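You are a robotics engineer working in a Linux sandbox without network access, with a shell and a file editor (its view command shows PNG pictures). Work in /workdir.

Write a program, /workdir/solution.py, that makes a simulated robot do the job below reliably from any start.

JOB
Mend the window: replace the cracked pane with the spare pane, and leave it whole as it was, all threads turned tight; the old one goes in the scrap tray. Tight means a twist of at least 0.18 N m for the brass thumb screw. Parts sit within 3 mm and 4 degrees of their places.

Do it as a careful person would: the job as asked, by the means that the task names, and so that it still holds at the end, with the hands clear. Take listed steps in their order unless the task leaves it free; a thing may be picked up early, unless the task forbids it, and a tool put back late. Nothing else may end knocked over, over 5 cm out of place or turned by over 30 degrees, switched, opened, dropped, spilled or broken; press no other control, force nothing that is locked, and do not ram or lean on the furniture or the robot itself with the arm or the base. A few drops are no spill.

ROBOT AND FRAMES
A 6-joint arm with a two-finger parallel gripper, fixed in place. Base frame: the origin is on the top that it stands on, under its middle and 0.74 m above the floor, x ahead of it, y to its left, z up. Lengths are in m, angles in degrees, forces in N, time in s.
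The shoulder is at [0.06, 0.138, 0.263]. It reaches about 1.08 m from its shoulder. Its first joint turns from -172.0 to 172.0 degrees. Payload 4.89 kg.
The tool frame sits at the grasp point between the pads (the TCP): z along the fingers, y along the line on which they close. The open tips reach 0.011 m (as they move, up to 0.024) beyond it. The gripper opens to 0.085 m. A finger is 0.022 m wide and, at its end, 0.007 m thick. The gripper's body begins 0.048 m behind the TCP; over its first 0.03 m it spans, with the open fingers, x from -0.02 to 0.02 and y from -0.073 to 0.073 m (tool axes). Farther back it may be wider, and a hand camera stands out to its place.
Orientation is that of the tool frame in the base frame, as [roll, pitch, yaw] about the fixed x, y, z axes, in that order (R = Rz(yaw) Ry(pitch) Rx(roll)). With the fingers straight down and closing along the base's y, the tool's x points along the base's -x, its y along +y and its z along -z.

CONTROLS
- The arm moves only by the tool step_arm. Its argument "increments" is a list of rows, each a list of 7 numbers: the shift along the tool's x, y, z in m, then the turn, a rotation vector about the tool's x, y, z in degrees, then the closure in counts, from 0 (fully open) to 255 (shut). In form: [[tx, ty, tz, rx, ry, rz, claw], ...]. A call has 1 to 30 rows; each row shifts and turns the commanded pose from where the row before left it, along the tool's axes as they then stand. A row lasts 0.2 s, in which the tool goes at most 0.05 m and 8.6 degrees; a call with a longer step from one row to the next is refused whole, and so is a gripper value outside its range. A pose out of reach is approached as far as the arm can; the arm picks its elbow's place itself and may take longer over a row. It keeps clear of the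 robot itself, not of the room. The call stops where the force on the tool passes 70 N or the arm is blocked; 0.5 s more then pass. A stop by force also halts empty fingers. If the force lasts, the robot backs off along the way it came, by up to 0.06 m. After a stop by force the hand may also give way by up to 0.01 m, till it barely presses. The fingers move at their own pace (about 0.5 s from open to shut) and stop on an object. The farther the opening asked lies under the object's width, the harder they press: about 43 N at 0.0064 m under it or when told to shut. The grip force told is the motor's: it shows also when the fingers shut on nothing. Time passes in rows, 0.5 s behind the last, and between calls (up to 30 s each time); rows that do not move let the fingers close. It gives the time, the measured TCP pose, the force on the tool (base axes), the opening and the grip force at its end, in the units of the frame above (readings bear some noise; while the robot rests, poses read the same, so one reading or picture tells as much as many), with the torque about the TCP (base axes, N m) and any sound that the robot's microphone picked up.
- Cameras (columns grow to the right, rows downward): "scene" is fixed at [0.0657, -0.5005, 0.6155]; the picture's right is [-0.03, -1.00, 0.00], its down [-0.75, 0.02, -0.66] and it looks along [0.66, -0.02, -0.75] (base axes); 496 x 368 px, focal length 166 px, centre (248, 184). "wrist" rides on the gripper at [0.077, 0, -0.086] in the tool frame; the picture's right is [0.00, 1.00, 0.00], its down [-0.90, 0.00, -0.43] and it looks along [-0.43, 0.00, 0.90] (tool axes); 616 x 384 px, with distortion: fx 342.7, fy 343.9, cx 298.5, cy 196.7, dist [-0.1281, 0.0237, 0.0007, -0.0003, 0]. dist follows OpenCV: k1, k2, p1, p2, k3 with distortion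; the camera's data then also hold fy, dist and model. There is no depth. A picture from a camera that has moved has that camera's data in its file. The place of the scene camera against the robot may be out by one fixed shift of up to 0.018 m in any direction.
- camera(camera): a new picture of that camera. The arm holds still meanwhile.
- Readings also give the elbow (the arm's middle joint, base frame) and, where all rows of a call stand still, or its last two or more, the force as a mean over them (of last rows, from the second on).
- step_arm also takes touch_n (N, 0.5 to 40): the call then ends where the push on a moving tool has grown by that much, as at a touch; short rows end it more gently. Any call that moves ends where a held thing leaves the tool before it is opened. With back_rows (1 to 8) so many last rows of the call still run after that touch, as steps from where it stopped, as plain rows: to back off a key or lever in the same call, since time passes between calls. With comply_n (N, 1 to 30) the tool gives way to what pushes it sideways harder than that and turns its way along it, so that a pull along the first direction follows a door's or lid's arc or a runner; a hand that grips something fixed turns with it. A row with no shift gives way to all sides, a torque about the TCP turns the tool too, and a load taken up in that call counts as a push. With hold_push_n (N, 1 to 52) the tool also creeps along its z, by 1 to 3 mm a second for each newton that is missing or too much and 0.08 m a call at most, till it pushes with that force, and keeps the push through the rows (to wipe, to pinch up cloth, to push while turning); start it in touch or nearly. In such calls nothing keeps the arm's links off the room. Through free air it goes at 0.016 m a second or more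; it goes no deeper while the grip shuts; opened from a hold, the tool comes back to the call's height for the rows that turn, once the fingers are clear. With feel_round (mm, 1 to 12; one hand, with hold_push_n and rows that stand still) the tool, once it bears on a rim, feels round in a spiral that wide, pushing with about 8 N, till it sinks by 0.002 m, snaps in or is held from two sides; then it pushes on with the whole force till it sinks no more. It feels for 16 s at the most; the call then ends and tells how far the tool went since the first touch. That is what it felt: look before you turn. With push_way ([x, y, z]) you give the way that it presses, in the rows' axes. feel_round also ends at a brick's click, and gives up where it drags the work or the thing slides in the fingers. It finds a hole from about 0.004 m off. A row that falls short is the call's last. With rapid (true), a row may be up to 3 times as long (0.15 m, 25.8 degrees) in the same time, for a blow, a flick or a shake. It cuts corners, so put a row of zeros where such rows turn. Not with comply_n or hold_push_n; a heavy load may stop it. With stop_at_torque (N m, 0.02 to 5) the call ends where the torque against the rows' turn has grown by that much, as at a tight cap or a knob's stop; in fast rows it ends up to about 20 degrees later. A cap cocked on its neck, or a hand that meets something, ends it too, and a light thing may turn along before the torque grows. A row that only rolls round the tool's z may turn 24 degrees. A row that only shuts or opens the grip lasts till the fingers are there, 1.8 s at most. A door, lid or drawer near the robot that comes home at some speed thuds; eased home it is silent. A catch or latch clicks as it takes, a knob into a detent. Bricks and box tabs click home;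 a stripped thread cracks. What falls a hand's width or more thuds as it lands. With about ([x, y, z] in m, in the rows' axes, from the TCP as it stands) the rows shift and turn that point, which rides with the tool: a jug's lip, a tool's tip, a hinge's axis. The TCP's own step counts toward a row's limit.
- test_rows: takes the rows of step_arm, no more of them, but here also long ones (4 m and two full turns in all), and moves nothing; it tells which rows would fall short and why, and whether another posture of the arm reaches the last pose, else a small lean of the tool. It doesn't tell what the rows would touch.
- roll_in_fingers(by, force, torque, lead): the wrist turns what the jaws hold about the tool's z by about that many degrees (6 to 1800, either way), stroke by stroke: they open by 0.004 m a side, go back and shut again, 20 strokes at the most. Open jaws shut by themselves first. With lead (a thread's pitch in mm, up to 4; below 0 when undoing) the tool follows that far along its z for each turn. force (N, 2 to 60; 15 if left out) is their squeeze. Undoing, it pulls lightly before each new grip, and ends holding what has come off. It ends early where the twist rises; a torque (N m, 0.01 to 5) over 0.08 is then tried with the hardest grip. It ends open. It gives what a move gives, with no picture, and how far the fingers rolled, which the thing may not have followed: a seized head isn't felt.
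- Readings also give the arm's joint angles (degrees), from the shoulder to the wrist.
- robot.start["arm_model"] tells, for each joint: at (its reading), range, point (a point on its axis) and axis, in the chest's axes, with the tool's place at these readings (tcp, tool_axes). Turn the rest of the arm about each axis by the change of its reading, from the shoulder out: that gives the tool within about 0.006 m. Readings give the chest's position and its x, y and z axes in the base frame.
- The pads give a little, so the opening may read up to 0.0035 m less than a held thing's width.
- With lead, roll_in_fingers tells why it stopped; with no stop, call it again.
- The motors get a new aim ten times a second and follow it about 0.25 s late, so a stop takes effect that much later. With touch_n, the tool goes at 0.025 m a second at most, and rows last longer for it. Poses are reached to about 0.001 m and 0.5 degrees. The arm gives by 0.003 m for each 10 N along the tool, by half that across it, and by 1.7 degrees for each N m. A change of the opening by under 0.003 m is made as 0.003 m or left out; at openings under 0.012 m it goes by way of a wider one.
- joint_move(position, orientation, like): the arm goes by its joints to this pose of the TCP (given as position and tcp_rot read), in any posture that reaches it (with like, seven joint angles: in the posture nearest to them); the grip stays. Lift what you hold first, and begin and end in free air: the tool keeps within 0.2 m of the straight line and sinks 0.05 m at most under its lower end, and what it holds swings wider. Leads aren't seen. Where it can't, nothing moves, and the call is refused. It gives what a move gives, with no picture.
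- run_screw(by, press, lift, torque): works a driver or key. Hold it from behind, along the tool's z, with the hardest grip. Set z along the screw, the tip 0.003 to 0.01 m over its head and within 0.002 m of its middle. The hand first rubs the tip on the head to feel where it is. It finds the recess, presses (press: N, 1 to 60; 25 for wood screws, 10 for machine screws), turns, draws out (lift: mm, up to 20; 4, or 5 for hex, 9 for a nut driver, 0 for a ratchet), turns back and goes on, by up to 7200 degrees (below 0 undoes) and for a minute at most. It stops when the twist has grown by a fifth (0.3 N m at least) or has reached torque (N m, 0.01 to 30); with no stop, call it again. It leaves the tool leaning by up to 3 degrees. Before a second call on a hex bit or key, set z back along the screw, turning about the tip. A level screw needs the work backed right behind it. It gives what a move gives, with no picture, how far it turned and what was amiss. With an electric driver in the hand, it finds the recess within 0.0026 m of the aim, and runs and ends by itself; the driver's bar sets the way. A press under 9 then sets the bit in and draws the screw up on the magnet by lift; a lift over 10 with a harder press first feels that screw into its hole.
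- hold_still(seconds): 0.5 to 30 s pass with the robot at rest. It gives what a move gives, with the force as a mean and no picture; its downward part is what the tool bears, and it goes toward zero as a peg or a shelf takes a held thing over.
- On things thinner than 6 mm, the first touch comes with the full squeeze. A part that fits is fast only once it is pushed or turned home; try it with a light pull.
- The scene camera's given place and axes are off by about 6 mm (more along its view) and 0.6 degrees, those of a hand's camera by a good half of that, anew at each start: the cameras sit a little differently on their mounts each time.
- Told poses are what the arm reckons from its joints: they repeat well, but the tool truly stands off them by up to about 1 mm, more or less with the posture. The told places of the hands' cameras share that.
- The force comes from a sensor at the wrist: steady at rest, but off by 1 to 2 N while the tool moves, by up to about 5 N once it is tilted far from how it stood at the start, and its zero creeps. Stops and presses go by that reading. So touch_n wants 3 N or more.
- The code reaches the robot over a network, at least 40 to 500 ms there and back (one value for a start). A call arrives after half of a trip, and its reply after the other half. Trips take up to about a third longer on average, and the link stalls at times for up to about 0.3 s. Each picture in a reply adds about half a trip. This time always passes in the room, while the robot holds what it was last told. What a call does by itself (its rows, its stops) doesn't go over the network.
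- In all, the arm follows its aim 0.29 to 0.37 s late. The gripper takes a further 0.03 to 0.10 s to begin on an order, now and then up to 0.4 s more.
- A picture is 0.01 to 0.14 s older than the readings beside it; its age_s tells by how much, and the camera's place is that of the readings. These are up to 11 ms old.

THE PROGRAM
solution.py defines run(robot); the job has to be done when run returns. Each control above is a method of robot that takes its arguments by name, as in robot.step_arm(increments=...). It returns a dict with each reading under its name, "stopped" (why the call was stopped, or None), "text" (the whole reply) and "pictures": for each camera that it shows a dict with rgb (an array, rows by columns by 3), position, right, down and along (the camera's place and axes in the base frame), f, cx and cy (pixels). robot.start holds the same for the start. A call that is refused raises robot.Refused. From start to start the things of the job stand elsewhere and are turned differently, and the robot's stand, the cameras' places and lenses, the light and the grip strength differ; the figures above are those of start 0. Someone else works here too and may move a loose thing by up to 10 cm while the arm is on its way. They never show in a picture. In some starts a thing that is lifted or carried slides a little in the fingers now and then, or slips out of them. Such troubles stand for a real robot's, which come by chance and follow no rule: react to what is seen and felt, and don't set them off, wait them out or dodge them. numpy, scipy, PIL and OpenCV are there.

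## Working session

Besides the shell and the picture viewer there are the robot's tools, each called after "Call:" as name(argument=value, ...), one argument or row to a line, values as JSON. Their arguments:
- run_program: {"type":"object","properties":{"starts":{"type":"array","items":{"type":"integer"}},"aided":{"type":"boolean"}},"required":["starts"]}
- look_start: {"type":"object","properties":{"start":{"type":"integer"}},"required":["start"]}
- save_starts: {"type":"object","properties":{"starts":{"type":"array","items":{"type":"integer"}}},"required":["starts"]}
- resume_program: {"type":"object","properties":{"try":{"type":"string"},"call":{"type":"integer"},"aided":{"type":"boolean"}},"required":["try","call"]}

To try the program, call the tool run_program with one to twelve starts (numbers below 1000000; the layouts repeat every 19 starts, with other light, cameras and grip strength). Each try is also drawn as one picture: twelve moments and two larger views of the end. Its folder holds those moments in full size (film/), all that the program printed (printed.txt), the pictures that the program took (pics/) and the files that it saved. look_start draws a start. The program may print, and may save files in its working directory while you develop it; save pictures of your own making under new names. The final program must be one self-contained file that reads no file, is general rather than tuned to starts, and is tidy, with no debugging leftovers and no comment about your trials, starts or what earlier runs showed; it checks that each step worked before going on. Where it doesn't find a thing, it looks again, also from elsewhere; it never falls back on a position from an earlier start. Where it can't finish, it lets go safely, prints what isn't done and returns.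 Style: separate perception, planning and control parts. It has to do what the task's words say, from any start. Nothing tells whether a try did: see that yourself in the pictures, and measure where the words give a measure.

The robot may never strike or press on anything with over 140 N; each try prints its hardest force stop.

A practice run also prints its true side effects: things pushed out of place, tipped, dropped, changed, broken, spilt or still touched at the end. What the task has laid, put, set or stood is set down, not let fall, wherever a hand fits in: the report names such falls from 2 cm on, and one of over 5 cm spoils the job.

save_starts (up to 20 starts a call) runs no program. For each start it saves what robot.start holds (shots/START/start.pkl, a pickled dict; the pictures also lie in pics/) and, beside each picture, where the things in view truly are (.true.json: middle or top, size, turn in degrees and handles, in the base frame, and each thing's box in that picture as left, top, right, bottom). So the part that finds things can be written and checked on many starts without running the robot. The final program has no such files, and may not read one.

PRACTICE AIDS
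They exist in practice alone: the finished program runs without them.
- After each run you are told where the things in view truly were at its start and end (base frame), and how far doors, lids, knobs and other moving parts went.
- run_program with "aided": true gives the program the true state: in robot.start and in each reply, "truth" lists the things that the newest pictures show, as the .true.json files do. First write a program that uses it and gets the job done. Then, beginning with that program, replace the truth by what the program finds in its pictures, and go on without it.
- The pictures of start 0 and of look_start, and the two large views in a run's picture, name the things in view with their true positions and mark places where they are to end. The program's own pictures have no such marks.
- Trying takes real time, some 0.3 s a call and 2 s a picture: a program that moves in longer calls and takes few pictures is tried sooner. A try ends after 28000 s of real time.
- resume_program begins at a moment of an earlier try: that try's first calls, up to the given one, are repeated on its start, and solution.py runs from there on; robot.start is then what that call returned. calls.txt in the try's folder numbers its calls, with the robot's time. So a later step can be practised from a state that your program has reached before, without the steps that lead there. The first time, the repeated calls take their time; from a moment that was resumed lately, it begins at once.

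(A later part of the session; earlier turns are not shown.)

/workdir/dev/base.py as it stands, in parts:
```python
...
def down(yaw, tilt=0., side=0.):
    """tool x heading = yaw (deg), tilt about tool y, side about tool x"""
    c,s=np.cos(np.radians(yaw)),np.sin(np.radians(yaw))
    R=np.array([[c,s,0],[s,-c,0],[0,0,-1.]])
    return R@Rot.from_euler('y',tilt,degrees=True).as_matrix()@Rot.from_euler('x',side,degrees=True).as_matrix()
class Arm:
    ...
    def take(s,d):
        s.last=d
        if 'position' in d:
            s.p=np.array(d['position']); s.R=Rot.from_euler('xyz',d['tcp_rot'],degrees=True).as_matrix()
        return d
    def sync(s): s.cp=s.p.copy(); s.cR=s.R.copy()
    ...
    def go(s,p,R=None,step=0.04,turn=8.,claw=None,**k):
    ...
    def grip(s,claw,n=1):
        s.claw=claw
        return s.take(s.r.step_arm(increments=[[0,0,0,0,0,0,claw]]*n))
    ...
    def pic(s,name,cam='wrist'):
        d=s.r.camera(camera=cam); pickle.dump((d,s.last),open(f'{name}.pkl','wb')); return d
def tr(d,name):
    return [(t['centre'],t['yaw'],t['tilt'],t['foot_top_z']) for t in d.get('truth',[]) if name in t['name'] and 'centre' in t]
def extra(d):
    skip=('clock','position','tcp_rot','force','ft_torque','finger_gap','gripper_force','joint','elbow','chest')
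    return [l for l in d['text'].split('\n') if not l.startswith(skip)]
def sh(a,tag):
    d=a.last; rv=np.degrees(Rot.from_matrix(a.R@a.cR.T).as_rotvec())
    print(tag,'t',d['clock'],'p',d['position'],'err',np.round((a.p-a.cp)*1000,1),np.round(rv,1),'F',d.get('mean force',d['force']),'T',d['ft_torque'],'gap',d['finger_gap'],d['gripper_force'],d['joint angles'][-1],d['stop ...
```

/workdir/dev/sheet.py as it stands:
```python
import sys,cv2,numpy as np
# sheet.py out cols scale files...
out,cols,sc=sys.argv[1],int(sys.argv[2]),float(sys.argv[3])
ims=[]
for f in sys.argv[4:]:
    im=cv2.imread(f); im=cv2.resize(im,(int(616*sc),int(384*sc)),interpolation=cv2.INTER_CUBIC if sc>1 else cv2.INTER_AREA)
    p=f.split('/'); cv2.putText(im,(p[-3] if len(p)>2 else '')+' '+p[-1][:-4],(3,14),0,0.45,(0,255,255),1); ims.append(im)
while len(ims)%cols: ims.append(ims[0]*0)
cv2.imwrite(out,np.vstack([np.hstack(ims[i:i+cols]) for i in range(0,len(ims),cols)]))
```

```bash
cd /workdir; d=$(ls -d runs/* | tail -1); head -28 $d/printed.txt | cut -c1-190; f=($d/pics/*_wrist.png); python3 dev/sheet.py pics/s.png 3 0.8 ${f[-14]} ${f[-10]} ${f[-6]} ${f[@]: -3:3}
```

```text
[[-1.00000000e+00  1.06057524e-16 -6.12323400e-17]
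 [ 1.22464680e-16  8.66025404e-01 -5.00000000e-01]
 [ 0.00000000e+00 -5.00000000e-01 -8.66025404e-01]]
mid t 344.5 p [0.3299, -0.7602, 0.2982] err [-0.1 -0.2 -1.8] [ 0.3  0.1 -0.3] F [0.1, 0.0, -1.5] T [-0.01, 0.03, -0.01] gap 0.004 39.2 -32.6 None []
over t 346.9 p [0.3197, -0.8513, 0.2308] err [-0.3  0.7 -2.3] [ 0.1  0.3 -0.2] F [-0.1, -0.3, -2.1] T [0.03, 0.01, 0.03] gap 0.004 39.5 -81.5 None []
over t 348.5 p [0.3199, -0.8512, 0.1225] err [-0.1  0.8 -2.6] [ 0.1  0.3 -0.3] F [-0.1, -0.2, -2.7] T [-0.03, 0.0, 0.04] gap 0.004 39.3 -81.4 None []
[([0.321, -0.882, 0.069], 180.0, 30, [0.012, 0.126])]
STOP stopped in row 8: the force on the tool changed by as much as was asked; the commanded pose now lies on the row's line, as far along as the tool got
touch t 351.1 p [0.3199, -0.8509, 0.1132] err [0. 0. 0.] [0. 0. 0.] F [0.1, -0.6, -1.6] T [-0.08, -0.08, 0.03] gap 0.004 39.0 -81.3 stopped in row 8: the force on the tool changed by as much
[([0.321, -0.882, 0.06], 180.0, 30, [0.004, 0.117])]
[([0.321, -0.882, 0.06], 180.0, 30, [0.004, 0.117])]
al55 t 353.5 p [0.3198, -0.8523, 0.1151] err [-0.2 -0.7 -0.4] [ 0.6 -0.  -0. ] F [-0.2, -0.3, -1.8] T [-0.06, 0.01, 0.04] gap 0.02 0.4 -81.3 None []
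[([0.322, -0.887, 0.056], 180.0, 37, [0.004, 0.108])]
al45 t 356.2 p [0.3198, -0.8458, 0.1086] err [-0.2 -0.2 -0.1] [ 0.6 -0.   0.5] F [-0.1, -0.4, -1.5] T [0.01, 0.02, 0.02] gap 0.04 0.2 -81.7 None []
[([0.322, -0.88, 0.049], -180.0, 46, [0.004, 0.095])]
al35 t 358.3 p [0.32, -0.8412, 0.0987] err [ 0.  -0.4 -0. ] [ 0.6 -0.   0.4] F [-0.2, 0.3, -0.8] T [0.05, 0.0, 0.02] gap 0.06 0.9 -81.7 None []
[([0.322, -0.873, 0.042], -180.0, 56, [0.004, 0.079])]
al25 t 360.5 p [0.3201, -0.8335, 0.0837] err [ 0.1 -0.4 -0.3] [ 0.7 -0.   0.4] F [-0.5, 0.8, -1.2] T [0.01, -0.02, 0.03] gap 0.0704 0.6 -81.6 None []
[([0.322, -0.868, 0.032], -180.0, 66, [0.004, 0.06])]
al15 t 362.9 p [0.3204, -0.8221, 0.0661] err [ 0.4  0.3 -0.1] [ 0.6 -0.   0.4] F [0.2, -0.8, -1.1] T [0.02, 0.03, 0.02] gap 0.07 0.0 -81.4 None []
[([0.322, -0.862, 0.006], -180.0, 90, [0.004, 0.008])]
al8 t 364.9 p [0.3193, -0.8178, 0.0529] err [-0.7 -0.3  0.7] [ 0.6 -0.   0.4] F [-0.3, -0.6, -0.9] T [0.0, -0.03, 0.05] gap 0.07 0.1 -81.4 None []
[([0.322, -0.862, 0.006], -180.0, 90, [0.004, 0.008])]
al3.5 t 367.0 p [0.3195, -0.8144, 0.0432] err [-0.5  0.1  0.3] [ 0.6 -0.   0.4] F [-0.2, -0.4, -1.2] T [-0.05, -0.02, 0.04] gap 0.07 0.1 -81.4 None []
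[([0.322, -0.862, 0.006], -180.0, 90, [0.004, 0.008])]
al3.2 t 368.8 p [0.3195, -0.8103, 0.043] err [-0.5  0.2  0.6] [ 0.6 -0.   0.4] F [0.1, -1.1, -1.5] T [0.01, 0.03, 0.01] gap 0.07 0.0 -81.3 None []
[([0.322, -0.862, 0.006], -180.0, 90, [0.004, 0.008])]
al3 t 370.6 p [0.3195, -0.8063, 0.0427] err [-0.5  0.2  0.5] [ 0.6 -0.   0.4] F [0.1, -0.8, -1.0] T [0.03, 0.01, 0.02] gap 0.07 0.1 -81.3 None []
```

View /workdir/pics/s.png

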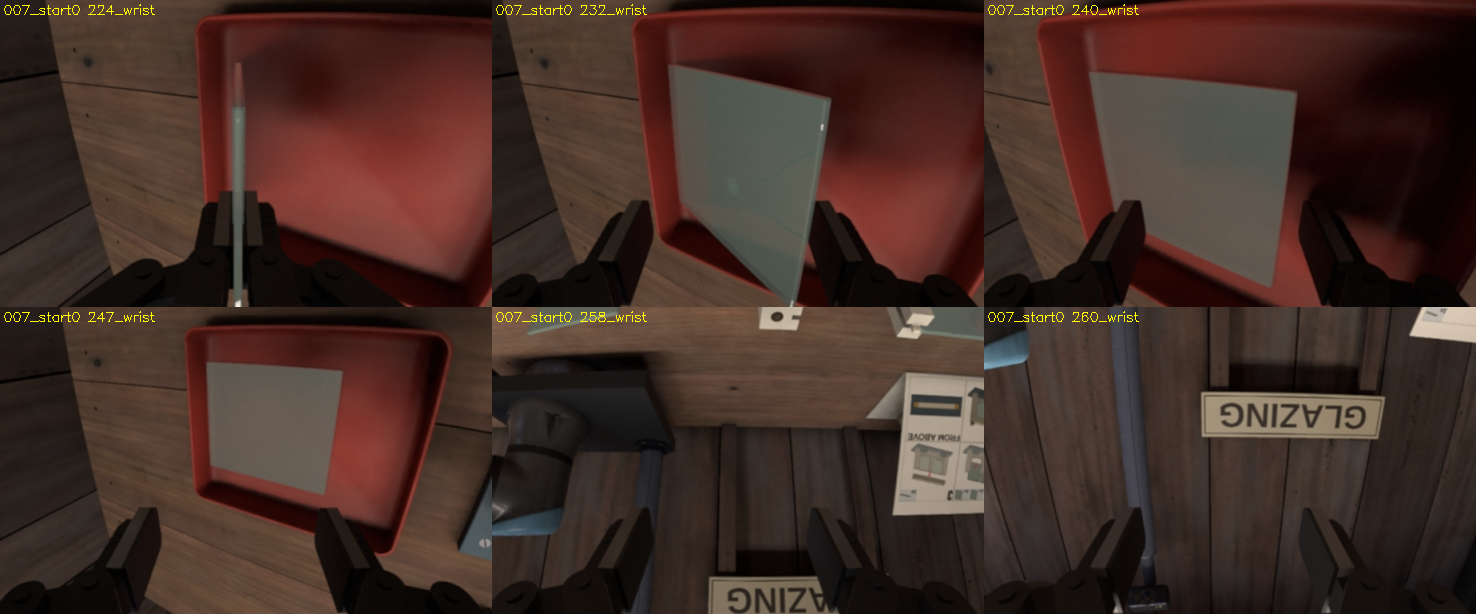

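```bash
cd /workdir; tail -1 runs/007_start0/calls.txt; cat >> dev/base.py <<'E'
def settle(a,p,R,off=(0,0,0),n=6,tol=0.00025,verbose=True):
    p=np.array(p,float); off=np.array(off,float); log=[]
    for k in range(n):
        a.sync(); a.go(p,R,step=0.02)
        e=(a.p+a.R@off)-(p+R@off); log.append((np.round(e*1000,1).tolist(),np.round(np.degrees(Rot.from_matrix(a.R@R.T).as_rotvec()),1).tolist()))
        if np.abs(e[:2]).max()<tol: break
    if verbose: print('settle',log)
    a.sync()
E
cat > dev/x6.py <<'E'
def run(robot):
    a=Arm(robot); a.claw=0
    a.go([0.40,-0.5,0.40],down(-10,-85)); a.pic('x')
    a.go([0.40,-0.35,0.3],down(50)); a.sync()
    R=down(100); P=np.array([0.3148,-0.188,0.138])
    a.go(P+[0,0,0.06],R,claw=150); a.pic('x')
    settle(a,P,R); a.pic('x'); a.grip(255,3); sh(a,'grip'); print(tr(a.last,'spare'))
    a.go(a.cp+[0,0,0.05],step=0.015); sh(a,'lift'); print(tr(a.last,'spare'))
    a.go(a.cp+[0,0,0.125]); a.sync(); R=down(90); a.go([0.3395,-0.4595,0.312],R); 
    settle(a,[0.3395,-0.4595,0.294],R,(0,0,0.125)); a.pic('x'); print(tr(a.last,'spare'))
    a.grip(255,3); sh(a,'free')
    a.go(a.cp-[0,0,0.014],step=0.002,touch_n=3); sh(a,'down'); print(tr(a.last,'spare'))
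    if a.last['stopped']:
        a.grip(255,3); sh(a,'still')
        a.take(robot.step_arm(increments=[[0,0,0,0,0,0,255]]*5,hold_push_n=4,feel_round=3)); sh(a,'feel'); print(tr(a.last,'spare')); a.sync()
    a.go([a.cp[0],a.cp[1],0.155],step=0.005,touch_n=6); sh(a,'home'); print(tr(a.last,'spare'))
    a.grip(190); a.go(a.cp+[0,0,0.08]); a.sync()
    a.go([0.471,-0.5205,0.24],R,claw=100);  settle(a,[0.471,-0.5205,0.028],R); a.grip(255,3); sh(a,'grip')
    a.go(a.cp+[0,0,0.19]); a.sync(); a.go([0.3395,-0.52,0.218]); settle(a,[0.3395,-0.52,0.202],R); print(tr(a.last,'rail'))
    a.go(a.cp-[0,0,0.02],step=0.002,touch_n=6); sh(a,'down'); print(tr(a.last,'rail'),tr(a.last,'brass'))
    p=a.cp+[0,0,0.002]
    for dx,dy in ((0.003,0),(-0.003,0),(0,0.004),(0,-0.004),(0,0)):
        a.go(p+[dx,dy,0]); sh(a,f'wig {dx} {dy}')
    a.go(a.cp-[0,0,0.02],step=0.002,touch_n=6); sh(a,'down'); print(tr(a.last,'rail'),tr(a.last,'brass'))
    a.grip(120); a.go(a.cp+[0,0,0.08]); a.sync()
    def roll(deg,dz=0,rate=24,**k):
        n=int(np.ceil(abs(deg)/rate))
        d=a.take(robot.step_arm(increments=[[0,0,dz/n,0,0,deg/n,a.claw]]*n,**k)); a.sync()
    a.go([0.3396,-0.3911,0.27]); a.pic('x'); roll(-160-a.last['joint angles'][-1])
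    h=np.degrees(np.arctan2(a.R[1,0],a.R[0,0]))
    settle(a,[0.3396,-0.3911,0.227],down(h))
    for k in range(9):
        a.grip(182); a.go(a.cp-[0,0,0.001]); roll(320,0.0009,stop_at_torque=0.25,rate=24 if k<6 else 11); sh(a,f'in{k}'); print(tr(a.last,'brass'))
        if a.last['stopped']: break
        a.grip(140); roll(-320,-0.001)
    a.grip(182,4); sh(a,'still')
    for k in range(4):
        roll(3,rate=1); a.grip(182,4); sh(a,'more'); print(tr(a.last,'brass'))
    a.grip(140)
E
cat dev/base.py dev/x6.py > solution.py
```

```text
218 395.1 s camera
```

Call:
resume_program(
  try="007_start0",
  call=218,
  aided=true,
)

```text
start 0: the program ran to its end; ended at 579 s after 96 calls; force stops 0; side effects: none; picture: runs/008_start0/film.png
truly, at the start (base frame, m): glass pane middle [0.34, -0.58, 0.103], turned 90.0 degrees; spare pane middle [0.314, -0.188, 0.076], turned 100.0 degrees; sash head rail middle [0.34, -0.52, 0.177], turned 90.0 degrees; brass thumb screw middle [0.34, -0.649, 0.185], turned 90.0 degrees; brass thumb screw middle [0.34, -0.391, 0.185], turned 90.0 degrees; cracked pane middle [0.34, -0.46, 0.103], turned 90.0 degrees; tray top [0.32, -0.83, 0.004], turned 90.0 degrees
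truly, at the end (base frame, m): glass pane middle [0.34, -0.58, 0.103], turned 90.0 degrees; spare pane middle [0.34, -0.46, 0.103], turned 90.0 degrees; sash head rail middle [0.34, -0.52, 0.177], turned 90.0 degrees; brass thumb screw middle [0.34, -0.649, 0.19], turned -176.0 degrees; brass thumb screw middle [0.34, -0.391, 0.185], turned -55.0 degrees; cracked pane middle [0.322, -0.862, 0.006], turned -180.0 degrees; tray top [0.32, -0.83, 0.004], turned 90.0 degrees; screw block middle [0.4, -0.23, 0.016], turned 90.0 degrees; pane holder middle [0.315, -0.188, 0.02], turned 100.0 degrees
[0.162, 0.219]), ([0.34, -0.391, 0.188], -145.0, 0, [0.16, 0.217])]
in2 t 514.0 p [0.3393, -0.3911, 0.2248] err [0. 0. 0.] [0. 0. 0.] F [0.1, 1.0, 5.3] T [0.06, 0.11, 0.03] gap 0.028 21.2 160.1 None []
[([0.34, -0.649, 0.19], -176.0, 0, [0.162, 0.219]), ([0.34, -0.391, 0.187], -105.0, 0, [0.159, 0.216])]
in3 t 526.1 p [0.3397, -0.391, 0.2238] err [0. 0. 0.] [0. 0. 0.] F [-0.4, 0.6, 5.1] T [0.08, 0.03, 0.02] gap 0.028 15.9 160.1 None []
[([0.34, -0.649, 0.19], -176.0, 0, [0.162, 0.219]), ([0.34, -0.391, 0.186], -64.0, 0, [0.158, 0.215])]
in4 t 538.4 p [0.3395, -0.3912, 0.2222] err [0. 0. 0.] [0. 0. 0.] F [0.2, 0.2, 3.0] T [0.04, 0.07, 0.03] gap 0.028 20.6 160.5 None []
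[([0.34, -0.649, 0.19], -176.0, 0, [0.162, 0.219]), ([0.34, -0.391, 0.186], -24.0, 0, [0.157, 0.214])]
in5 t 550.1 p [0.3397, -0.3912, 0.2217] err [0. 0. 0.] [0. 0. 0.] F [-0.6, 1.2, 5.4] T [0.07, 0.05, 0.02] gap 0.0284 16.3 160.2 None []
[([0.34, -0.649, 0.19], -176.0, 0, [0.162, 0.219]), ([0.34, -0.391, 0.185], 16.0, 0, [0.156, 0.213])]
in6 t 561.2 p [0.3393, -0.3911, 0.2206] err [0. 0. 0.] [0. 0. 0.] F [0.5, 0.1, 1.6] T [0.18, 0.13, -0.14] gap 0.028 16.0 -83.3 stopped in row 9: the torque grew by the amount asked; the commanded pose is now the measured one []
[([0.34, -0.649, 0.19], -176.0, 0, [0.162, 0.219]), ([0.34, -0.391, 0.185], -49.0, 0, [0.156, 0.213])]
still t 563.0 p [0.3393, -0.3911, 0.2206] err [0. 0. 0.] [0.1 0.  0.5] F [0.34, -0.71, 0.89] T [0.15, 0.1, -0.05] gap 0.028 20.9 -83.8 None []
more t 566.5 p [0.3393, -0.3911, 0.2205] err [ 0.   0.  -0.1] [-0.   0.  -0.2] F [0.26, -0.17, 0.99] T [0.05, 0.11, 0.02] gap 0.028 21.1 -80.7 None []
[([0.34, -0.649, 0.19], -176.0, 0, [0.162, 0.219]), ([0.34, -0.391, 0.185], -51.0, 0, [0.156, 0.213])]
more t 570.0 p [0.3394, -0.3911, 0.2205] err [0. 0. 0.] [ 0.  -0.1 -0.3] F [0.41, -0.52, 0.58] T [0.15, 0.04, 0.07] gap 0.028 20.4 -77.7 None []
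[([0.34, -0.649, 0.19], -176.0, 0, [0.162, 0.219]), ([0.34, -0.391, 0.185], -52.0, 0, [0.156, 0.213])]
more t 573.5 p [0.3394, -0.3911, 0.2205] err [ 0.  -0.1  0. ] [-0.  -0.  -0.4] F [0.13, -0.47, 0.56] T [-0.14, -0.01, 0.02] gap 0.028 20.9 -74.9 None []
[([0.34, -0.649, 0.19], -176.0, 0, [0.162, 0.219]), ([0.34, -0.391, 0.185], -53.0, 0, [0.156, 0.213])]
more t 577.0 p [0.3395, -0.391, 0.2205] err [0. 0. 0.] [ 0.  -0.1 -0.2] F [0.48, -0.17, 0.55] T [-0.16, -0.01, 0.04] gap 0.0276 20.3 -71.7 None []
[([0.34, -0.649, 0.19], -176.0, 0, [0.162, 0.219]), ([0.34, -0.391, 0.185], -55.0, 0, [0.156, 0.213])]
```

```bash
cd /workdir; d=$(ls -d runs/* | tail -1); head -n -10 $d/printed.txt | grep -v ^STOP | cut -c1-260; f=($d/pics/*_wrist.png); python3 dev/sheet.py pics/s.png 2 1 ${f[@]: -5:4}
```

```text
settle [([-0.6, -0.2, 0.1], [0.3, 0.2, -0.2]), ([0.6, -0.1, 0.3], [-0.3, 0.1, -0.1]), ([-0.8, -0.3, 0.1], [0.2, -0.4, 0.2]), ([0.6, -0.3, 0.3], [0.2, 0.2, 0.2]), ([-0.2, 0.6, -0.8], [-0.4, 0.1, -0.3]), ([-0.3, 0.3, 0.5], [0.2, -0.3, 0.1])]
grip t 415.4 p [0.3145, -0.1876, 0.1386] err [0.  0.1 0.1] [-0.1  0.1  0. ] F [0.47, -0.12, 0.08] T [0.03, 0.17, -0.01] gap 0.004 39.1 18.2 None []
[([0.315, -0.188, 0.076], 100.0, 0, [0.012, 0.141])]
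lift t 417.2 p [0.3149, -0.1884, 0.1886] err [ 0.4 -0.7  0.1] [-0.1 -0.  -0. ] F [0.2, -0.6, -2.5] T [0.07, 0.05, 0.0] gap 0.004 39.1 18.2 None []
[([0.316, -0.188, 0.127], 100.0, 0, [0.062, 0.191])]
settle [([-0.3, 0.7, 0.9], [-0.0, -0.0, -0.1]), ([0.8, -0.7, -0.9], [-0.0, -0.0, -0.1]), ([-0.1, 0.6, 0.4], [0.1, -0.0, -0.1]), ([0.0, 0.3, 0.0], [0.0, -0.0, 0.4]), ([-0.1, -0.2, 0.0], [0.1, -0.0, -0.1])]
[([0.34, -0.46, 0.232], 90.0, 0, [0.168, 0.296])]
free t 429.9 p [0.3394, -0.4598, 0.294] err [0.  0.1 0. ] [0. 0. 0.] F [0.44, -0.4, -1.41] T [0.03, 0.07, 0.01] gap 0.004 39.5 17.0 None []
down t 432.4 p [0.3396, -0.4598, 0.2801] err [0.2 0.1 0.1] [0. 0. 0.] F [0.7, -0.4, -1.3] T [0.06, 0.13, 0.01] gap 0.004 39.9 17.0 None []
[([0.34, -0.46, 0.218], 90.0, 0, [0.154, 0.282])]
home t 438.5 p [0.3393, -0.4602, 0.1654] err [0. 0. 0.] [0. 0. 0.] F [0.4, 0.1, 1.5] T [0.03, 0.07, 0.0] gap 0.004 39.5 16.9 stopped in row 25: the force on the tool changed by as much as was asked; the commanded pose now lies on the row's line, as far along a
[([0.34, -0.46, 0.103], 90.0, 0, [0.039, 0.168])]
settle [([0.0, -1.1, 0.0], [-0.0, -0.0, -0.1]), ([-0.1, 0.3, 0.3], [-0.0, -0.0, -0.1]), ([-0.1, 0.3, 0.2], [-0.0, -0.0, -0.1]), ([-0.1, -0.7, 0.1], [-0.5, -0.0, 0.4]), ([0.0, 0.4, -0.8], [0.0, 0.0, -0.1]), ([0.0, 0.3, 0.3], [0.0, 0.0, -0.1])]
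grip t 454.8 p [0.471, -0.5202, 0.0283] err [0. 0. 0.] [0. 0. 0.] F [0.46, -0.56, 0.45] T [0.08, 0.09, 0.0] gap 0.028 42.6 26.7 None []
settle [([0.0, 0.7, -0.2], [-0.1, -0.1, -0.1]), ([-0.1, -0.9, 0.5], [-0.1, 0.4, 0.4]), ([0.2, 0.2, -0.7], [-0.1, -0.1, -0.1])]
[([0.34, -0.52, 0.188], 90.0, 0, [0.173, 0.204])]
down t 465.0 p [0.3395, -0.5199, 0.191] err [0. 0. 0.] [0. 0. 0.] F [0.5, -0.8, -0.7] T [0.12, 0.11, 0.01] gap 0.028 43.1 15.2 stopped in row 8: the force on the tool changed by as much as was asked; the commanded pose now lies on the row's line, as far along 
[([0.34, -0.52, 0.177], 90.0, 0, [0.162, 0.193])] [([0.34, -0.649, 0.19], -176.0, 0, [0.162, 0.219]), ([0.34, -0.391, 0.19], 135.0, 0, [0.162, 0.219])]
wig 0.003 0 t 466.2 p [0.3401, -0.5198, 0.1915] err [-2.4  0.1 -1.5] [-0.1  0.5 -0. ] F [-7.5, -2.8, -3.6] T [0.02, 0.23, 0.04] gap 0.028 43.1 15.5 None []
wig -0.003 0 t 467.5 p [0.3389, -0.5199, 0.1926] err [ 2.4  0.  -0.4] [-0.1 -0.4  0. ] F [5.3, -1.1, -1.2] T [0.08, -0.05, 0.0] gap 0.028 43.0 15.0 None []
wig 0 0.004 t 468.7 p [0.3395, -0.5191, 0.1932] err [ 0.  -3.2  0.2] [ 0.   0.  -0.2] F [-0.5, -11.0, -2.4] T [0.22, 0.06, -0.1] gap 0.028 43.0 15.5 None []
wig 0 -0.004 t 469.9 p [0.3398, -0.5206, 0.1923] err [ 0.3  3.3 -0.7] [ 0.1 -0.  -0. ] F [-0.4, 8.5, 0.2] T [-0.02, 0.01, -0.03] gap 0.028 43.1 15.2 None []
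wig 0 0 t 471.2 p [0.3398, -0.5196, 0.1929] err [ 0.3  0.3 -0.1] [-0.1  0.  -0. ] F [0.3, -0.8, -1.4] T [0.09, 0.11, 0.0] gap 0.028 43.0 15.2 None []
down t 472.9 p [0.3396, -0.5194, 0.1904] err [0. 0. 0.] [0. 0. 0.] F [0.8, -0.7, -0.6] T [0.1, 0.12, 0.01] gap 0.028 43.0 15.2 stopped in row 4: the force on the tool changed by as much as was asked; the commanded pose now lies on the row's line, as far along 
[([0.34, -0.52, 0.177], 90.0, 0, [0.162, 0.193])] [([0.34, -0.649, 0.19], -176.0, 0, [0.162, 0.219]), ([0.34, -0.391, 0.19], 135.0, 0, [0.162, 0.219])]
settle [([0.2, 0.1, 0.2], [0.2, -0.1, -0.2])]
in0 t 489.4 p [0.3394, -0.3909, 0.2264] err [0. 0. 0.] [0. 0. 0.] F [-0.1, 0.3, 5.5] T [0.11, 0.03, 0.04] gap 0.0284 21.0 160.2 None []
[([0.34, -0.649, 0.19], -176.0, 0, [0.162, 0.219]), ([0.34, -0.391, 0.189], 175.0, 0, [0.161, 0.218])]
in1 t 501.8 p [0.3396, -0.3911, 0.2259] err [0. 0. 0.] [0. 0. 0.] F [-0.4, 0.4, 5.2] T [0.14, 0.05, 0.04] gap 0.0284 16.5 160.1 None []
[([0.34, -0.649, 0.19], -176.0, 0, [0.162, 0.219]), ([0.34, -0.391, 0.188], -145.0, 0, [0.16, 0.217])]
in2 t 514.0 p [0.3393, -0.3911, 0.2248] err [0. 0. 0.] [0. 0. 0.] F [0.1, 1.0, 5.3] T [0.06, 0.11, 0.03] gap 0.028 21.2 160.1 None []
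[([0.34, -0.649, 0.19], -176.0, 0, [0.162, 0.219]), ([0.34, -0.391, 0.187], -105.0, 0, [0.159, 0.216])]
in3 t 526.1 p [0.3397, -0.391, 0.2238] err [0. 0. 0.] [0. 0. 0.] F [-0.4, 0.6, 5.1] T [0.08, 0.03, 0.02] gap 0.028 15.9 160.1 None []
[([0.34, -0.649, 0.19], -176.0, 0, [0.162, 0.219]), ([0.34, -0.391, 0.186], -64.0, 0, [0.158, 0.215])]
in4 t 538.4 p [0.3395, -0.3912, 0.2222] err [0. 0. 0.] [0. 0. 0.] F [0.2, 0.2, 3.0] T [0.04, 0.07, 0.03] gap 0.028 20.6 160.5 None []
[([0.34, -0.649, 0.19], -176.0, 0, [0.162, 0.219]), ([0.34, -0.391, 0.186], -24.0, 0, [0.157, 0.214])]
in5 t 550.1 p [0.3397, -0.3912, 0.2217] err [0. 0. 0.] [0. 0. 0.] F [-0.6, 1.2, 5.4] T [0.07, 0.05, 0.02] gap 0.0284 16.3 160.2 None []
[([0.34, -0.649, 0.19], -176.0, 0, [0.162, 0.219]), ([0.34, -0.391, 0.185], 16.0, 0, [0.156, 0.213])]
in6 t 561.2 p [0.3393, -0.3911, 0.2206] err [0. 0. 0.] [0. 0. 0.] F [0.5, 0.1, 1.6] T [0.18, 0.13, -0.14] gap 0.028 16.0 -83.3 stopped in row 9: the torque grew by the amount asked; the commanded pose is now the measured one []
```

View /workdir/pics/s.png

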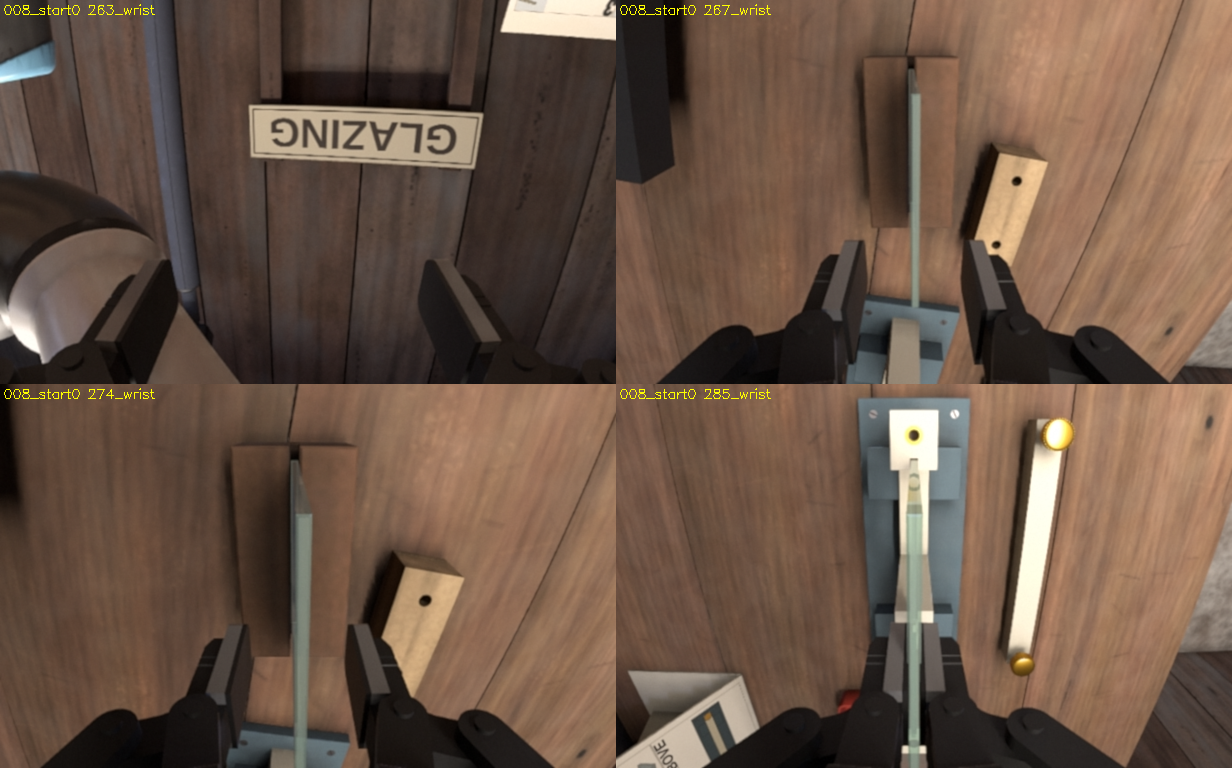

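```bash
cd /workdir; tail -12 runs/008_start0/calls.txt | head -3; cat > dev/x7.py <<'E'
def run(robot):
    a=Arm(robot); a.claw=182
    def roll(deg,dz=0,rate=24,**k):
        n=int(np.ceil(abs(deg)/rate))
        d=a.take(robot.step_arm(increments=[[0,0,dz/n,0,0,deg/n,a.claw]]*n,**k)); a.sync()
    def s(t):
        d=a.last; print(t,d['clock'],'j',d['joint angles'][-1],'T',d['ft_torque'],d['gripper_force'],(d['stopped'] or '')[:60],[e for e in extra(d) if 'mean f' not in e and 'stopped' not in e],tr(d,'brass')[1][1:])
    s('start')
    a.grip(255)
    for T in (0.1,0.15,0.2,0.25,0.3,0.3,0.35,0.4):
        roll(45,rate=1.5,stop_at_torque=T); s(f'T{T}'); a.grip(255,5); s('   rest')
    a.grip(140); roll(-40); 
    a.take(robot.roll_in_fingers(by=60,lead=1.0,torque=0.3)); s('rif')
    a.grip(255)
    for T in (0.5,0.6,0.7,0.9,1.2):
        roll(45,rate=1.5,stop_at_torque=T); s(f'T{T}'); a.grip(255,5); s('   rest')
    for k in range(8):
        roll(-9,rate=1.5); s('back')
E
cat dev/base.py dev/x7.py > solution.py
```

```text
303 558.5 s step_arm
304 561.2 s step_arm
305 563.0 s step_arm
```

Call:
resume_program(
  try="008_start0",
  call=305,
  aided=true,
)

```text
start 0: the program ran to its end; ended at 670 s after 39 calls; force stops 0; side effects: rg screw1 is still touched; picture: runs/009_start0/film.png
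truly, at the start (base frame, m): glass pane middle [0.34, -0.58, 0.103], turned 90.0 degrees; spare pane middle [0.314, -0.188, 0.076], turned 100.0 degrees; sash head rail middle [0.34, -0.52, 0.177], turned 90.0 degrees; brass thumb screw middle [0.34, -0.649, 0.185], turned 90.0 degrees; brass thumb screw middle [0.34, -0.391, 0.185], turned 90.0 degrees; cracked pane middle [0.34, -0.46, 0.103], turned 90.0 degrees; tray top [0.32, -0.83, 0.004], turned 90.0 degrees
truly, at the end (base frame, m): glass pane middle [0.34, -0.58, 0.103], turned 90.0 degrees; spare pane middle [0.34, -0.46, 0.103], turned 90.0 degrees; sash head rail middle [0.34, -0.52, 0.177], turned 90.0 degrees; brass thumb screw middle [0.34, -0.649, 0.19], turned -176.0 degrees; brass thumb screw middle [0.34, -0.391, 0.185], turned -74.0 degrees; cracked pane middle [0.322, -0.862, 0.006], turned -180.0 degrees; tray top [0.32, -0.83, 0.004], turned 90.0 degrees; screw block middle [0.4, -0.23, 0.016], turned 90.0 degrees; pane holder middle [0.315, -0.188, 0.02], turned 100.0 degrees
 stopped in row 5: the torque grew by the amount asked; the c [] (-57.0, 0, [0.156, 0.213])
   rest 583.1 j -72.7 T [-0.18, -0.06, -0.03] 41.4  [] (-57.0, 0, [0.156, 0.213])
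T0.3 584.6 j -71.2 T [-0.11, -0.06, -0.29] 40.9 stopped in row 3: the torque grew by the amount asked; the c [] (-58.0, 0, [0.156, 0.213])
   rest 586.6 j -71.8 T [0.32, 0.16, 0.03] 41.2  [] (-57.0, 0, [0.156, 0.213])
T0.35 588.2 j -69.2 T [0.22, 0.12, -0.09] 41.2 stopped in row 3: the torque grew by the amount asked; the c [] (-59.0, 0, [0.156, 0.213])
   rest 590.2 j -69.4 T [0.25, 0.17, 0.03] 40.8  [] (-59.0, 0, [0.156, 0.213])
T0.4 592.0 j -66.7 T [-0.06, 0.05, -0.21] 40.7 stopped in row 3: the torque grew by the amount asked; the c [] (-61.0, 0, [0.156, 0.213])
   rest 594.1 j -67.1 T [0.23, 0.16, 0.02] 40.3  [] (-60.0, 0, [0.156, 0.213])
rif 608.8 j -105.5 T [0.02, 0.05, 0.0] 0.0 the twist at the wrist rose to the torque asked for ['fingers rolled: 0.0', 'strokes: 2'] (-67.0, 0, [0.156, 0.213])
T0.5 612.5 j -103.4 T [-0.05, 0.09, -0.11] 42.7 stopped in row 3: the torque grew by the amount asked; the c [] (-67.0, 0, [0.156, 0.213])
   rest 614.5 j -103.7 T [0.27, 0.18, -0.03] 42.8  [] (-67.0, 0, [0.156, 0.213])
T0.6 617.5 j -97.0 T [-0.05, 0.01, -0.26] 42.8 stopped in row 7: the torque grew by the amount asked; the c [] (-71.0, 0, [0.156, 0.213])
   rest 619.6 j -97.6 T [0.32, 0.09, 0.04] 43.2  [] (-71.0, 0, [0.156, 0.213])
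T0.7 630.2 j -53.6 T [0.06, 0.07, 0.37] 43.3  [] (-86.0, 0, [0.156, 0.213])
   rest 632.3 j -53.2 T [0.02, 0.19, 0.22] 42.9  [] (-86.0, 0, [0.156, 0.213])
T0.9 640.5 j -8.5 T [0.06, 0.07, 0.44] 43.3  [] (-93.0, 0, [0.156, 0.213])
   rest 642.5 j -8.1 T [-0.15, 0.26, 0.33] 43.1  [] (-94.0, 0, [0.156, 0.213])
T1.2 649.6 j 36.6 T [0.04, -0.02, 0.3] 42.8  [] (-99.0, 0, [0.156, 0.213])
   rest 651.6 j 36.8 T [-0.02, -0.05, 0.26] 43.0  [] (-99.0, 0, [0.156, 0.213])
back 653.8 j 28.8 T [0.04, 0.03, -0.33] 43.1  [] (-96.0, 0, [0.156, 0.213])
back 656.1 j 19.7 T [0.03, -0.1, -0.26] 42.8  [] (-93.0, 0, [0.156, 0.213])
back 658.4 j 10.7 T [0.06, -0.02, -0.27] 42.7  [] (-91.0, 0, [0.156, 0.213])
back 660.6 j 2.2 T [-0.06, 0.03, -0.31] 42.0  [] (-88.0, 0, [0.156, 0.213])
back 662.9 j -7.2 T [0.07, 0.02, -0.3] 42.9  [] (-84.0, 0, [0.156, 0.213])
back 665.1 j -16.2 T [-0.1, 0.25, -0.22] 43.1  [] (-81.0, 0, [0.156, 0.213])
back 667.4 j -25.1 T [0.08, -0.01, -0.32] 42.6  [] (-79.0, 0, [0.156, 0.213])
back 669.6 j -33.9 T [0.03, -0.11, -0.43] 42.7  [] (-74.0, 0, [0.156, 0.213])
```

```bash
cd /workdir; d=$(ls -d runs/* | tail -1); head -n 20 $d/printed.txt
```

```text
start 563.0 j -83.8 T [0.15, 0.1, -0.05] 21.3  [] (-48.0, 0, [0.156, 0.213])
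T0.1 565.5 j -83.2 T [-0.24, -0.12, -0.12] 41.1 stopped in row 2: the torque grew by the amount asked; the c [] (-49.0, 0, [0.156, 0.213])
   rest 567.5 j -83.4 T [0.14, 0.04, 0.0] 41.4  [] (-48.0, 0, [0.156, 0.213])
T0.15 568.9 j -82.4 T [-0.09, 0.0, -0.15] 42.0 stopped in row 3: the torque grew by the amount asked; the c [] (-49.0, 0, [0.156, 0.213])
   rest 570.9 j -82.7 T [-0.22, -0.07, -0.05] 41.5  [] (-49.0, 0, [0.156, 0.213])
T0.2 572.6 j -80.1 T [0.19, 0.18, -0.09] 41.6 stopped in row 3: the torque grew by the amount asked; the c [] (-51.0, 0, [0.156, 0.213])
   rest 574.6 j -80.3 T [0.23, 0.07, 0.0] 41.3  [] (-51.0, 0, [0.156, 0.213])
T0.25 576.3 j -77.8 T [-0.16, -0.02, -0.14] 41.6 stopped in row 3: the torque grew by the amount asked; the c [] (-53.0, 0, [0.156, 0.213])
   rest 578.3 j -78.0 T [0.07, -0.07, 0.01] 41.5  [] (-53.0, 0, [0.156, 0.213])
T0.3 581.1 j -72.5 T [0.09, 0.03, -0.15] 41.6 stopped in row 5: the torque grew by the amount asked; the c [] (-57.0, 0, [0.156, 0.213])
   rest 583.1 j -72.7 T [-0.18, -0.06, -0.03] 41.4  [] (-57.0, 0, [0.156, 0.213])
T0.3 584.6 j -71.2 T [-0.11, -0.06, -0.29] 40.9 stopped in row 3: the torque grew by the amount asked; the c [] (-58.0, 0, [0.156, 0.213])
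   rest 586.6 j -71.8 T [0.32, 0.16, 0.03] 41.2  [] (-57.0, 0, [0.156, 0.213])
T0.35 588.2 j -69.2 T [0.22, 0.12, -0.09] 41.2 stopped in row 3: the torque grew by the amount asked; the c [] (-59.0, 0, [0.156, 0.213])
   rest 590.2 j -69.4 T [0.25, 0.17, 0.03] 40.8  [] (-59.0, 0, [0.156, 0.213])
T0.4 592.0 j -66.7 T [-0.06, 0.05, -0.21] 40.7 stopped in row 3: the torque grew by the amount asked; the c [] (-61.0, 0, [0.156, 0.213])
   rest 594.1 j -67.1 T [0.23, 0.16, 0.02] 40.3  [] (-60.0, 0, [0.156, 0.213])
rif 608.8 j -105.5 T [0.02, 0.05, 0.0] 0.0 the twist at the wrist rose to the torque asked for ['fingers rolled: 0.0', 'strokes: 2'] (-67.0, 0, [0.156, 0.213])
T0.5 612.5 j -103.4 T [-0.05, 0.09, -0.11] 42.7 stopped in row 3: the torque grew by the amount asked; the c [] (-67.0, 0, [0.156, 0.213])
   rest 614.5 j -103.7 T [0.27, 0.18, -0.03] 42.8  [] (-67.0, 0, [0.156, 0.213])
```

```bash
cd /workdir; cat > dev/log.py <<'E'


# ---- development logging ----
import pickle as _pk, sys as _sys, traceback as _tb
class _Logged:
    def __init__(s, robot):
        s._r = robot; s.start = robot.start; s.Refused = robot.Refused; s.log = []; s.truth = robot.start.get('truth', []); s.n = 0
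        s._add('start', {}, robot.start, 'start')
    def _add(s, name, k, d, who):
        e = {a: b for a, b in d.items() if a not in ('pictures', 'arm_model')}
        e.update(n=s.n, call=name, who=who, args={a: (b if a != 'increments' else len(b)) for a, b in k.items()})
        if d.get('pictures'):
            e['pictures'] = {c: {**p, 'rgb': cv2.imencode('.png', np.ascontiguousarray(p['rgb']))[1]} for c, p in d['pictures'].items()}
        s.log.append(e); s.n += 1
    def __getattr__(s, name):
        f = getattr(s._r, name)
        def g(**k):
            d = f(**k); s.truth = d.get('truth', s.truth)
            who = '>'.join(x.name for x in _tb.extract_stack()[:-1] if x.filename == g.__code__.co_filename and x.name != 'run')
            s._add(name, k, d, who)
            return d
        return g
_run = run
def run(robot):
    r = _Logged(robot)
    try:
        _run(r)
    finally:
        _pk.dump(r.log, open('log.pkl', 'wb'))
E
cat > dev/t1.py <<'E'
import numpy as np, cv2
from scipy.spatial.transform import Rotation
UP=np.array([0,0,1.])
def unit(v): return v/np.linalg.norm(v)
def wrap(a): return (a+180)%360-180
def level(h): return np.array([np.cos(np.radians(h)),np.sin(np.radians(h)),0])
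def bearing(v): return np.degrees(np.arctan2(v[1],v[0]))
def turn(axis,a): return Rotation.from_rotvec(np.radians(a)*np.asarray(axis,float)).as_matrix()
def hand(h,pitch=0,lean=0): return turn(UP,h)@np.diag([1.,-1,-1])@turn([0,1,0],pitch)@turn([1,0,0],lean)
def at(p,z): return np.array([p[0],p[1],z])
def tip(g): return 0.024-0.057*(1-np.sqrt(1-(g/0.114-0.11)**2))
AX=np.array([0.06,0,0])
def swing(p):
    d=p-AX; r=np.hypot(*d[:2]); return bearing(d)-np.degrees(np.arcsin(min(1,0.135/r)))
def twist(p,h): return wrap(swing(p)-h+180)
def easy(p,*hs): return min(hs,key=lambda h:abs(twist(p,h)))
def ease(n): return (1-np.cos(np.pi*np.arange(1,n+1)/n))/2
def arc(p0,R0,p1,R1,speed):
    a0,a1=bearing(p0-AX),bearing(p1-AX); r0,r1=np.hypot(*(p0-AX)[:2]),np.hypot(*(p1-AX)[:2])
    loc=lambda p,R: Rotation.from_matrix(hand(swing(p)+180).T@R).as_rotvec()
    v0,v1=loc(p0,R0),loc(p1,R1)
    def pose(s):
        p=at(AX+level(a0+s*(a1-a0))*(r0+s*(r1-r0)),p0[2]+s*(p1[2]-p0[2]))
        return p,hand(swing(p)+180)@Rotation.from_rotvec(v0+s*(v1-v0)).as_matrix()
    P=[pose(s) for s in np.linspace(0,1,11)]
    need=max(max(np.linalg.norm(b[0]-a[0])/speed,np.degrees(Rotation.from_matrix(a[1].T@b[1]).magnitude())/8) for a,b in zip(P,P[1:]))
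    return [pose(s) for s in ease(max(1,int(np.ceil(need*15.8))))]
class Arm:
    def __init__(s,robot): s.robot=robot; s.claw=0; s.read(robot.start)
    def read(s,d):
        s.pos=np.array(d['position']); s.rot=Rotation.from_euler('xyz',d['tcp_rot'],degrees=True).as_matrix()
        s.force=np.array(d.get('mean force',d['force'])); s.torque=np.array(d['ft_torque']); s.gap=d['finger_gap']; s.q=np.array(d['joint angles']); s.stopped=d['stopped']
    def run(s,rows,**k):
        for i in range(0,len(rows),30):
            s.read(s.robot.step_arm(increments=[[float(x) for x in r] for r in rows[i:i+30]],**k))
            if s.stopped: return False
        return True
    def set(s,g):
        if g is not None: s.claw=int(np.clip(round(255*(1-g/0.0852)),0,255))
        return s.claw
    def follow(s,poses,gaps=None,**k):
        rows=[];p,R=s.pos,s.rot
        for i,(p1,R1) in enumerate(poses):
            rows.append([*(R.T@(p1-p)),*Rotation.from_matrix(R.T@R1).as_rotvec(degrees=True),s.set(None if gaps is None else gaps[i])]); p,R=p1,R1
        return s.run(rows,**k)
    def travel(s,p,R,speed=0.047,gap=None):
        s.set(gap); return s.follow(arc(s.pos,s.rot,p,R,speed))
    def line(s,p,R=None,step=0.03,gap=None,**k):
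        s.set(gap); rv=np.zeros(3) if R is None else Rotation.from_matrix(s.rot.T@R).as_rotvec()
        n=int(max(1,np.ceil(np.linalg.norm(p-s.pos)/step),np.ceil(np.degrees(np.linalg.norm(rv))/8)))
        return s.follow([(s.pos+(p-s.pos)*k/n,s.rot@Rotation.from_rotvec(rv*k/n).as_matrix()) for k in range(1,n+1)],**k)
    def settle(s,p,R,off=np.zeros(3),tol=0.0004,n=6):
        for k in range(n):
            s.line(p,R,0.02)
            if np.abs(s.pos+s.rot@off-p-R@off)[:2].max()<tol: break
    def grip(s,g,n=1): s.run([[0]*6+[s.set(g)]]*n)
    def still(s,g=None): return [[0]*6+[s.set(g)]]
    def rolls(s,deg,dz=0,rate=24):
        n=int(np.ceil(abs(deg)/rate)); return [[0,0,dz/n,0,0,deg/n,s.claw]]*n
def run(robot):
    a=Arm(robot)
    def T(name):
        t=[t for t in robot.truth if t['name']==name][0]; return np.array(t.get('centre',t.get('top'))),t['yaw']
    pic=lambda c='wrist': robot.camera(camera=c)
    def held(w):
        if abs(a.gap-w)>0.003:
            print('LOST',a.gap,a.stopped); pic(); pic('scene'); a.line(at(a.pos,0.33),gap=0.085); pic(); return False
        return True
    C,yaw=T('sash head rail'); C=at(C,0); u=level(yaw); v=level(yaw+90); H=easy(C,yaw,yaw+180)
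    h=easy(C,yaw+90,yaw-90)
    a.travel(at(C+level(h)*0.02,0.37),hand(h),gap=0.085); pic()
    a.travel(at(C+level(h)*0.10,0.25),hand(h,-15)); pic()
    S,sy=T('spare pane'); h=swing(S)+180
    a.line(at(a.pos,0.3)); a.travel(at(S,0.3),hand(h)); pic()
    P=C-v*0.14; h=easy(P,yaw+90,yaw-90); a.travel(at(P+level(h)*0.08,0.3),hand(h)); pic()
    screws=[]
    for sg in (1,-1):
        p=C+sg*0.129*u
        for tw in ((-90,0,90) if sg>0 else (90,)):
            a.travel(at(p,0.26),hand(swing(p)+180-tw),gap=0.085); pic()
        R=hand(swing(p)+180-160); a.travel(at(p,0.26),R); pic(); a.set(0.045); a.settle(at(p,0.221),R,n=2)
        a.grip(0); p0=a.pos; a.run(a.rolls(-180,-0.0005)); p1=a.pos; screws.append((p0+p1)/2); print('screw',p,screws[-1])
        a.run(a.rolls(-140,-0.0004))
        for k in range(10):
            a.run(([[0,0,0.0025,0,0,0,a.claw]]+a.still() if k>=4 else [])+a.still(0.038)+a.rolls(320)); z=a.pos[2]; f=a.force[2]
            a.run(a.still(0.024)+a.rolls(-320,-0.0009)+([[0,0,-0.0025,0,0,0,a.claw]]+a.still()*2 if k>=3 else []))
            print(k,round((a.pos[2]-z)*1000,1),round(a.force[2]-f,1),end='; ')
            if k>=3 and a.force[2]-f>-3 and a.pos[2]-z>0.0015: break
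        a.line(a.pos-UP*0.006,step=0.001,touch_n=3); a.grip(0.05); a.line(at(a.pos,0.26))
    C=at((screws[0]+screws[1])/2,0); yaw=bearing(screws[0]-screws[1]); u=level(yaw); v=level(yaw+90); H=easy(C,yaw,yaw+180); R=hand(H); print('sash',C,yaw)
    a.travel(at(C,0.26),R,gap=0.055); a.settle(at(C,0.190),R); a.grip(0,2); pic()
    a.line(a.pos+UP*0.02,step=0.004,touch_n=15); pic()
    P=C-v*0.14; a.travel(at(P,0.215),R,0.03); a.travel(at(P,0.05),R,0.03); pic()
    if not held(0.028): return
    a.line(at(P,0.02),R,0.003,touch_n=6); a.grip(0.06); a.line(at(P,0.24),gap=0.085)
    K,_=T('cracked pane'); K=C+u*0.06*np.sign((K-C)@u)
    a.travel(at(K,0.22),R,gap=0.03); pic(); a.settle(at(K,0.16),R); a.grip(0,2); pic()
    a.line(at(a.pos,0.20),step=0.005,touch_n=12); a.line(at(a.pos,0.28),step=0.012); pic(); a.line(at(a.pos,0.305)); pic()
    if not held(0.004): return
    Y,ty=T('tray'); b=level(ty)*np.sign(level(ty)@(C-Y)); h=easy(Y,bearing(b)+90,bearing(b)-90); sg=np.sign(hand(h)[:,1]@b); Rt=hand(h,0,30*sg)
    a.travel(at(Y+b*0.09,0.305),hand(h,0,15*sg),0.03); pic()
    if not held(0.004): return
    Y,ty=T('tray'); wall=Y-b*0.097; p=wall+b*0.008-Rt[:,2]*0.121
    a.travel(p+UP*0.06,Rt,0.03); pic()
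    if not held(0.004): return
    a.line(p+UP*0.015,Rt); a.line(p-UP*0.004,step=0.002,touch_n=3)
    poses=[];gaps=[]
    for s in np.linspace(0,1,16)[1:]:
        al=np.radians(58-54*s); r=np.interp(s,[0,0.5,1],[0.100,0.112,0.117]); g=min(0.06,0.012+0.12*s)
        poses.append((wall+r*(np.cos(al)*b+np.sin(al)*UP)-sg*Rt[:,1]*g/2-Rt[:,2]*tip(g),Rt)); gaps.append(g)
    for k in range(12): poses.append((poses[-1][0]+b*0.002,Rt)); gaps.append(g)
    a.follow(poses[:17],gaps[:17]); a.follow(poses[17:],gaps[17:]); a.line(at(a.pos,0.24),gap=0.085); pic()
    S,sy=T('spare pane'); h=easy(S,sy+90,sy-90)
    a.line(at(a.pos,0.26)); a.travel(at(S,0.26),hand(h)); pic()
    S,sy=T('spare pane'); h=easy(S,sy,sy+180); a.travel(at(S,0.22),hand(h)); pic()
    S,sy=T('spare pane'); h=easy(S,sy,sy+180); a.line(at(S,0.18),hand(h)); pic()
    a.set(0.04); a.settle(at(S,0.133),hand(h)); pic(); a.grip(0,2); pic()
    a.line(a.pos+UP*0.05,step=0.01); pic()
    if not held(0.004): return
    a.line(at(a.pos,0.305),step=0.025); a.travel(at(K,0.305),R,0.03); pic()
    if not held(0.004): return
    a.settle(at(K,0.291),R,np.array([0,0,0.121]),0.0003); pic()
    if not a.line(a.pos-UP*0.016,step=0.002,touch_n=3):
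        print('pane blocked',a.pos,a.torque); a.run(a.still()*3,hold_push_n=4,feel_round=4); print(a.stopped)
    a.line(at(a.pos,0.15),step=0.005,touch_n=6); print('pane home',a.pos); pic()
    if a.pos[2]>0.18: return
    a.grip(0.03); a.line(at(a.pos,0.22),gap=0.085); pic()
    P,py=T('sash head rail'); h=easy(P,py+90,py-90); a.travel(at(P+level(h)*0.04,0.22),hand(h)); pic()
    P,py=T('sash head rail'); h=easy(P,py,py+180); a.travel(at(P+level(h)*0.08,0.22),hand(h)); pic()
    P,py=T('sash head rail'); a.line(at(P,0.1),hand(h),gap=0.055); a.settle(at(P,0.028),hand(h)); pic(); a.grip(0,2)
    a.travel(at(P,0.22),hand(h),0.03); pic(); a.travel(at(C,0.22),R,0.03); pic(); pic('scene')
    if not held(0.028): return
    a.settle(at(C,0.203),R); a.line(at(a.pos,0.18),step=0.002,touch_n=6); print('rail home',a.pos); pic()
    a.grip(0.055); a.line(at(a.pos,0.27),gap=0.085); h=easy(C,yaw+90,yaw-90); a.travel(at(C+level(h)*0.02,0.34),hand(h)); pic()
E
cat dev/t1.py dev/log.py > solution.py
```

```text
(no output)
```

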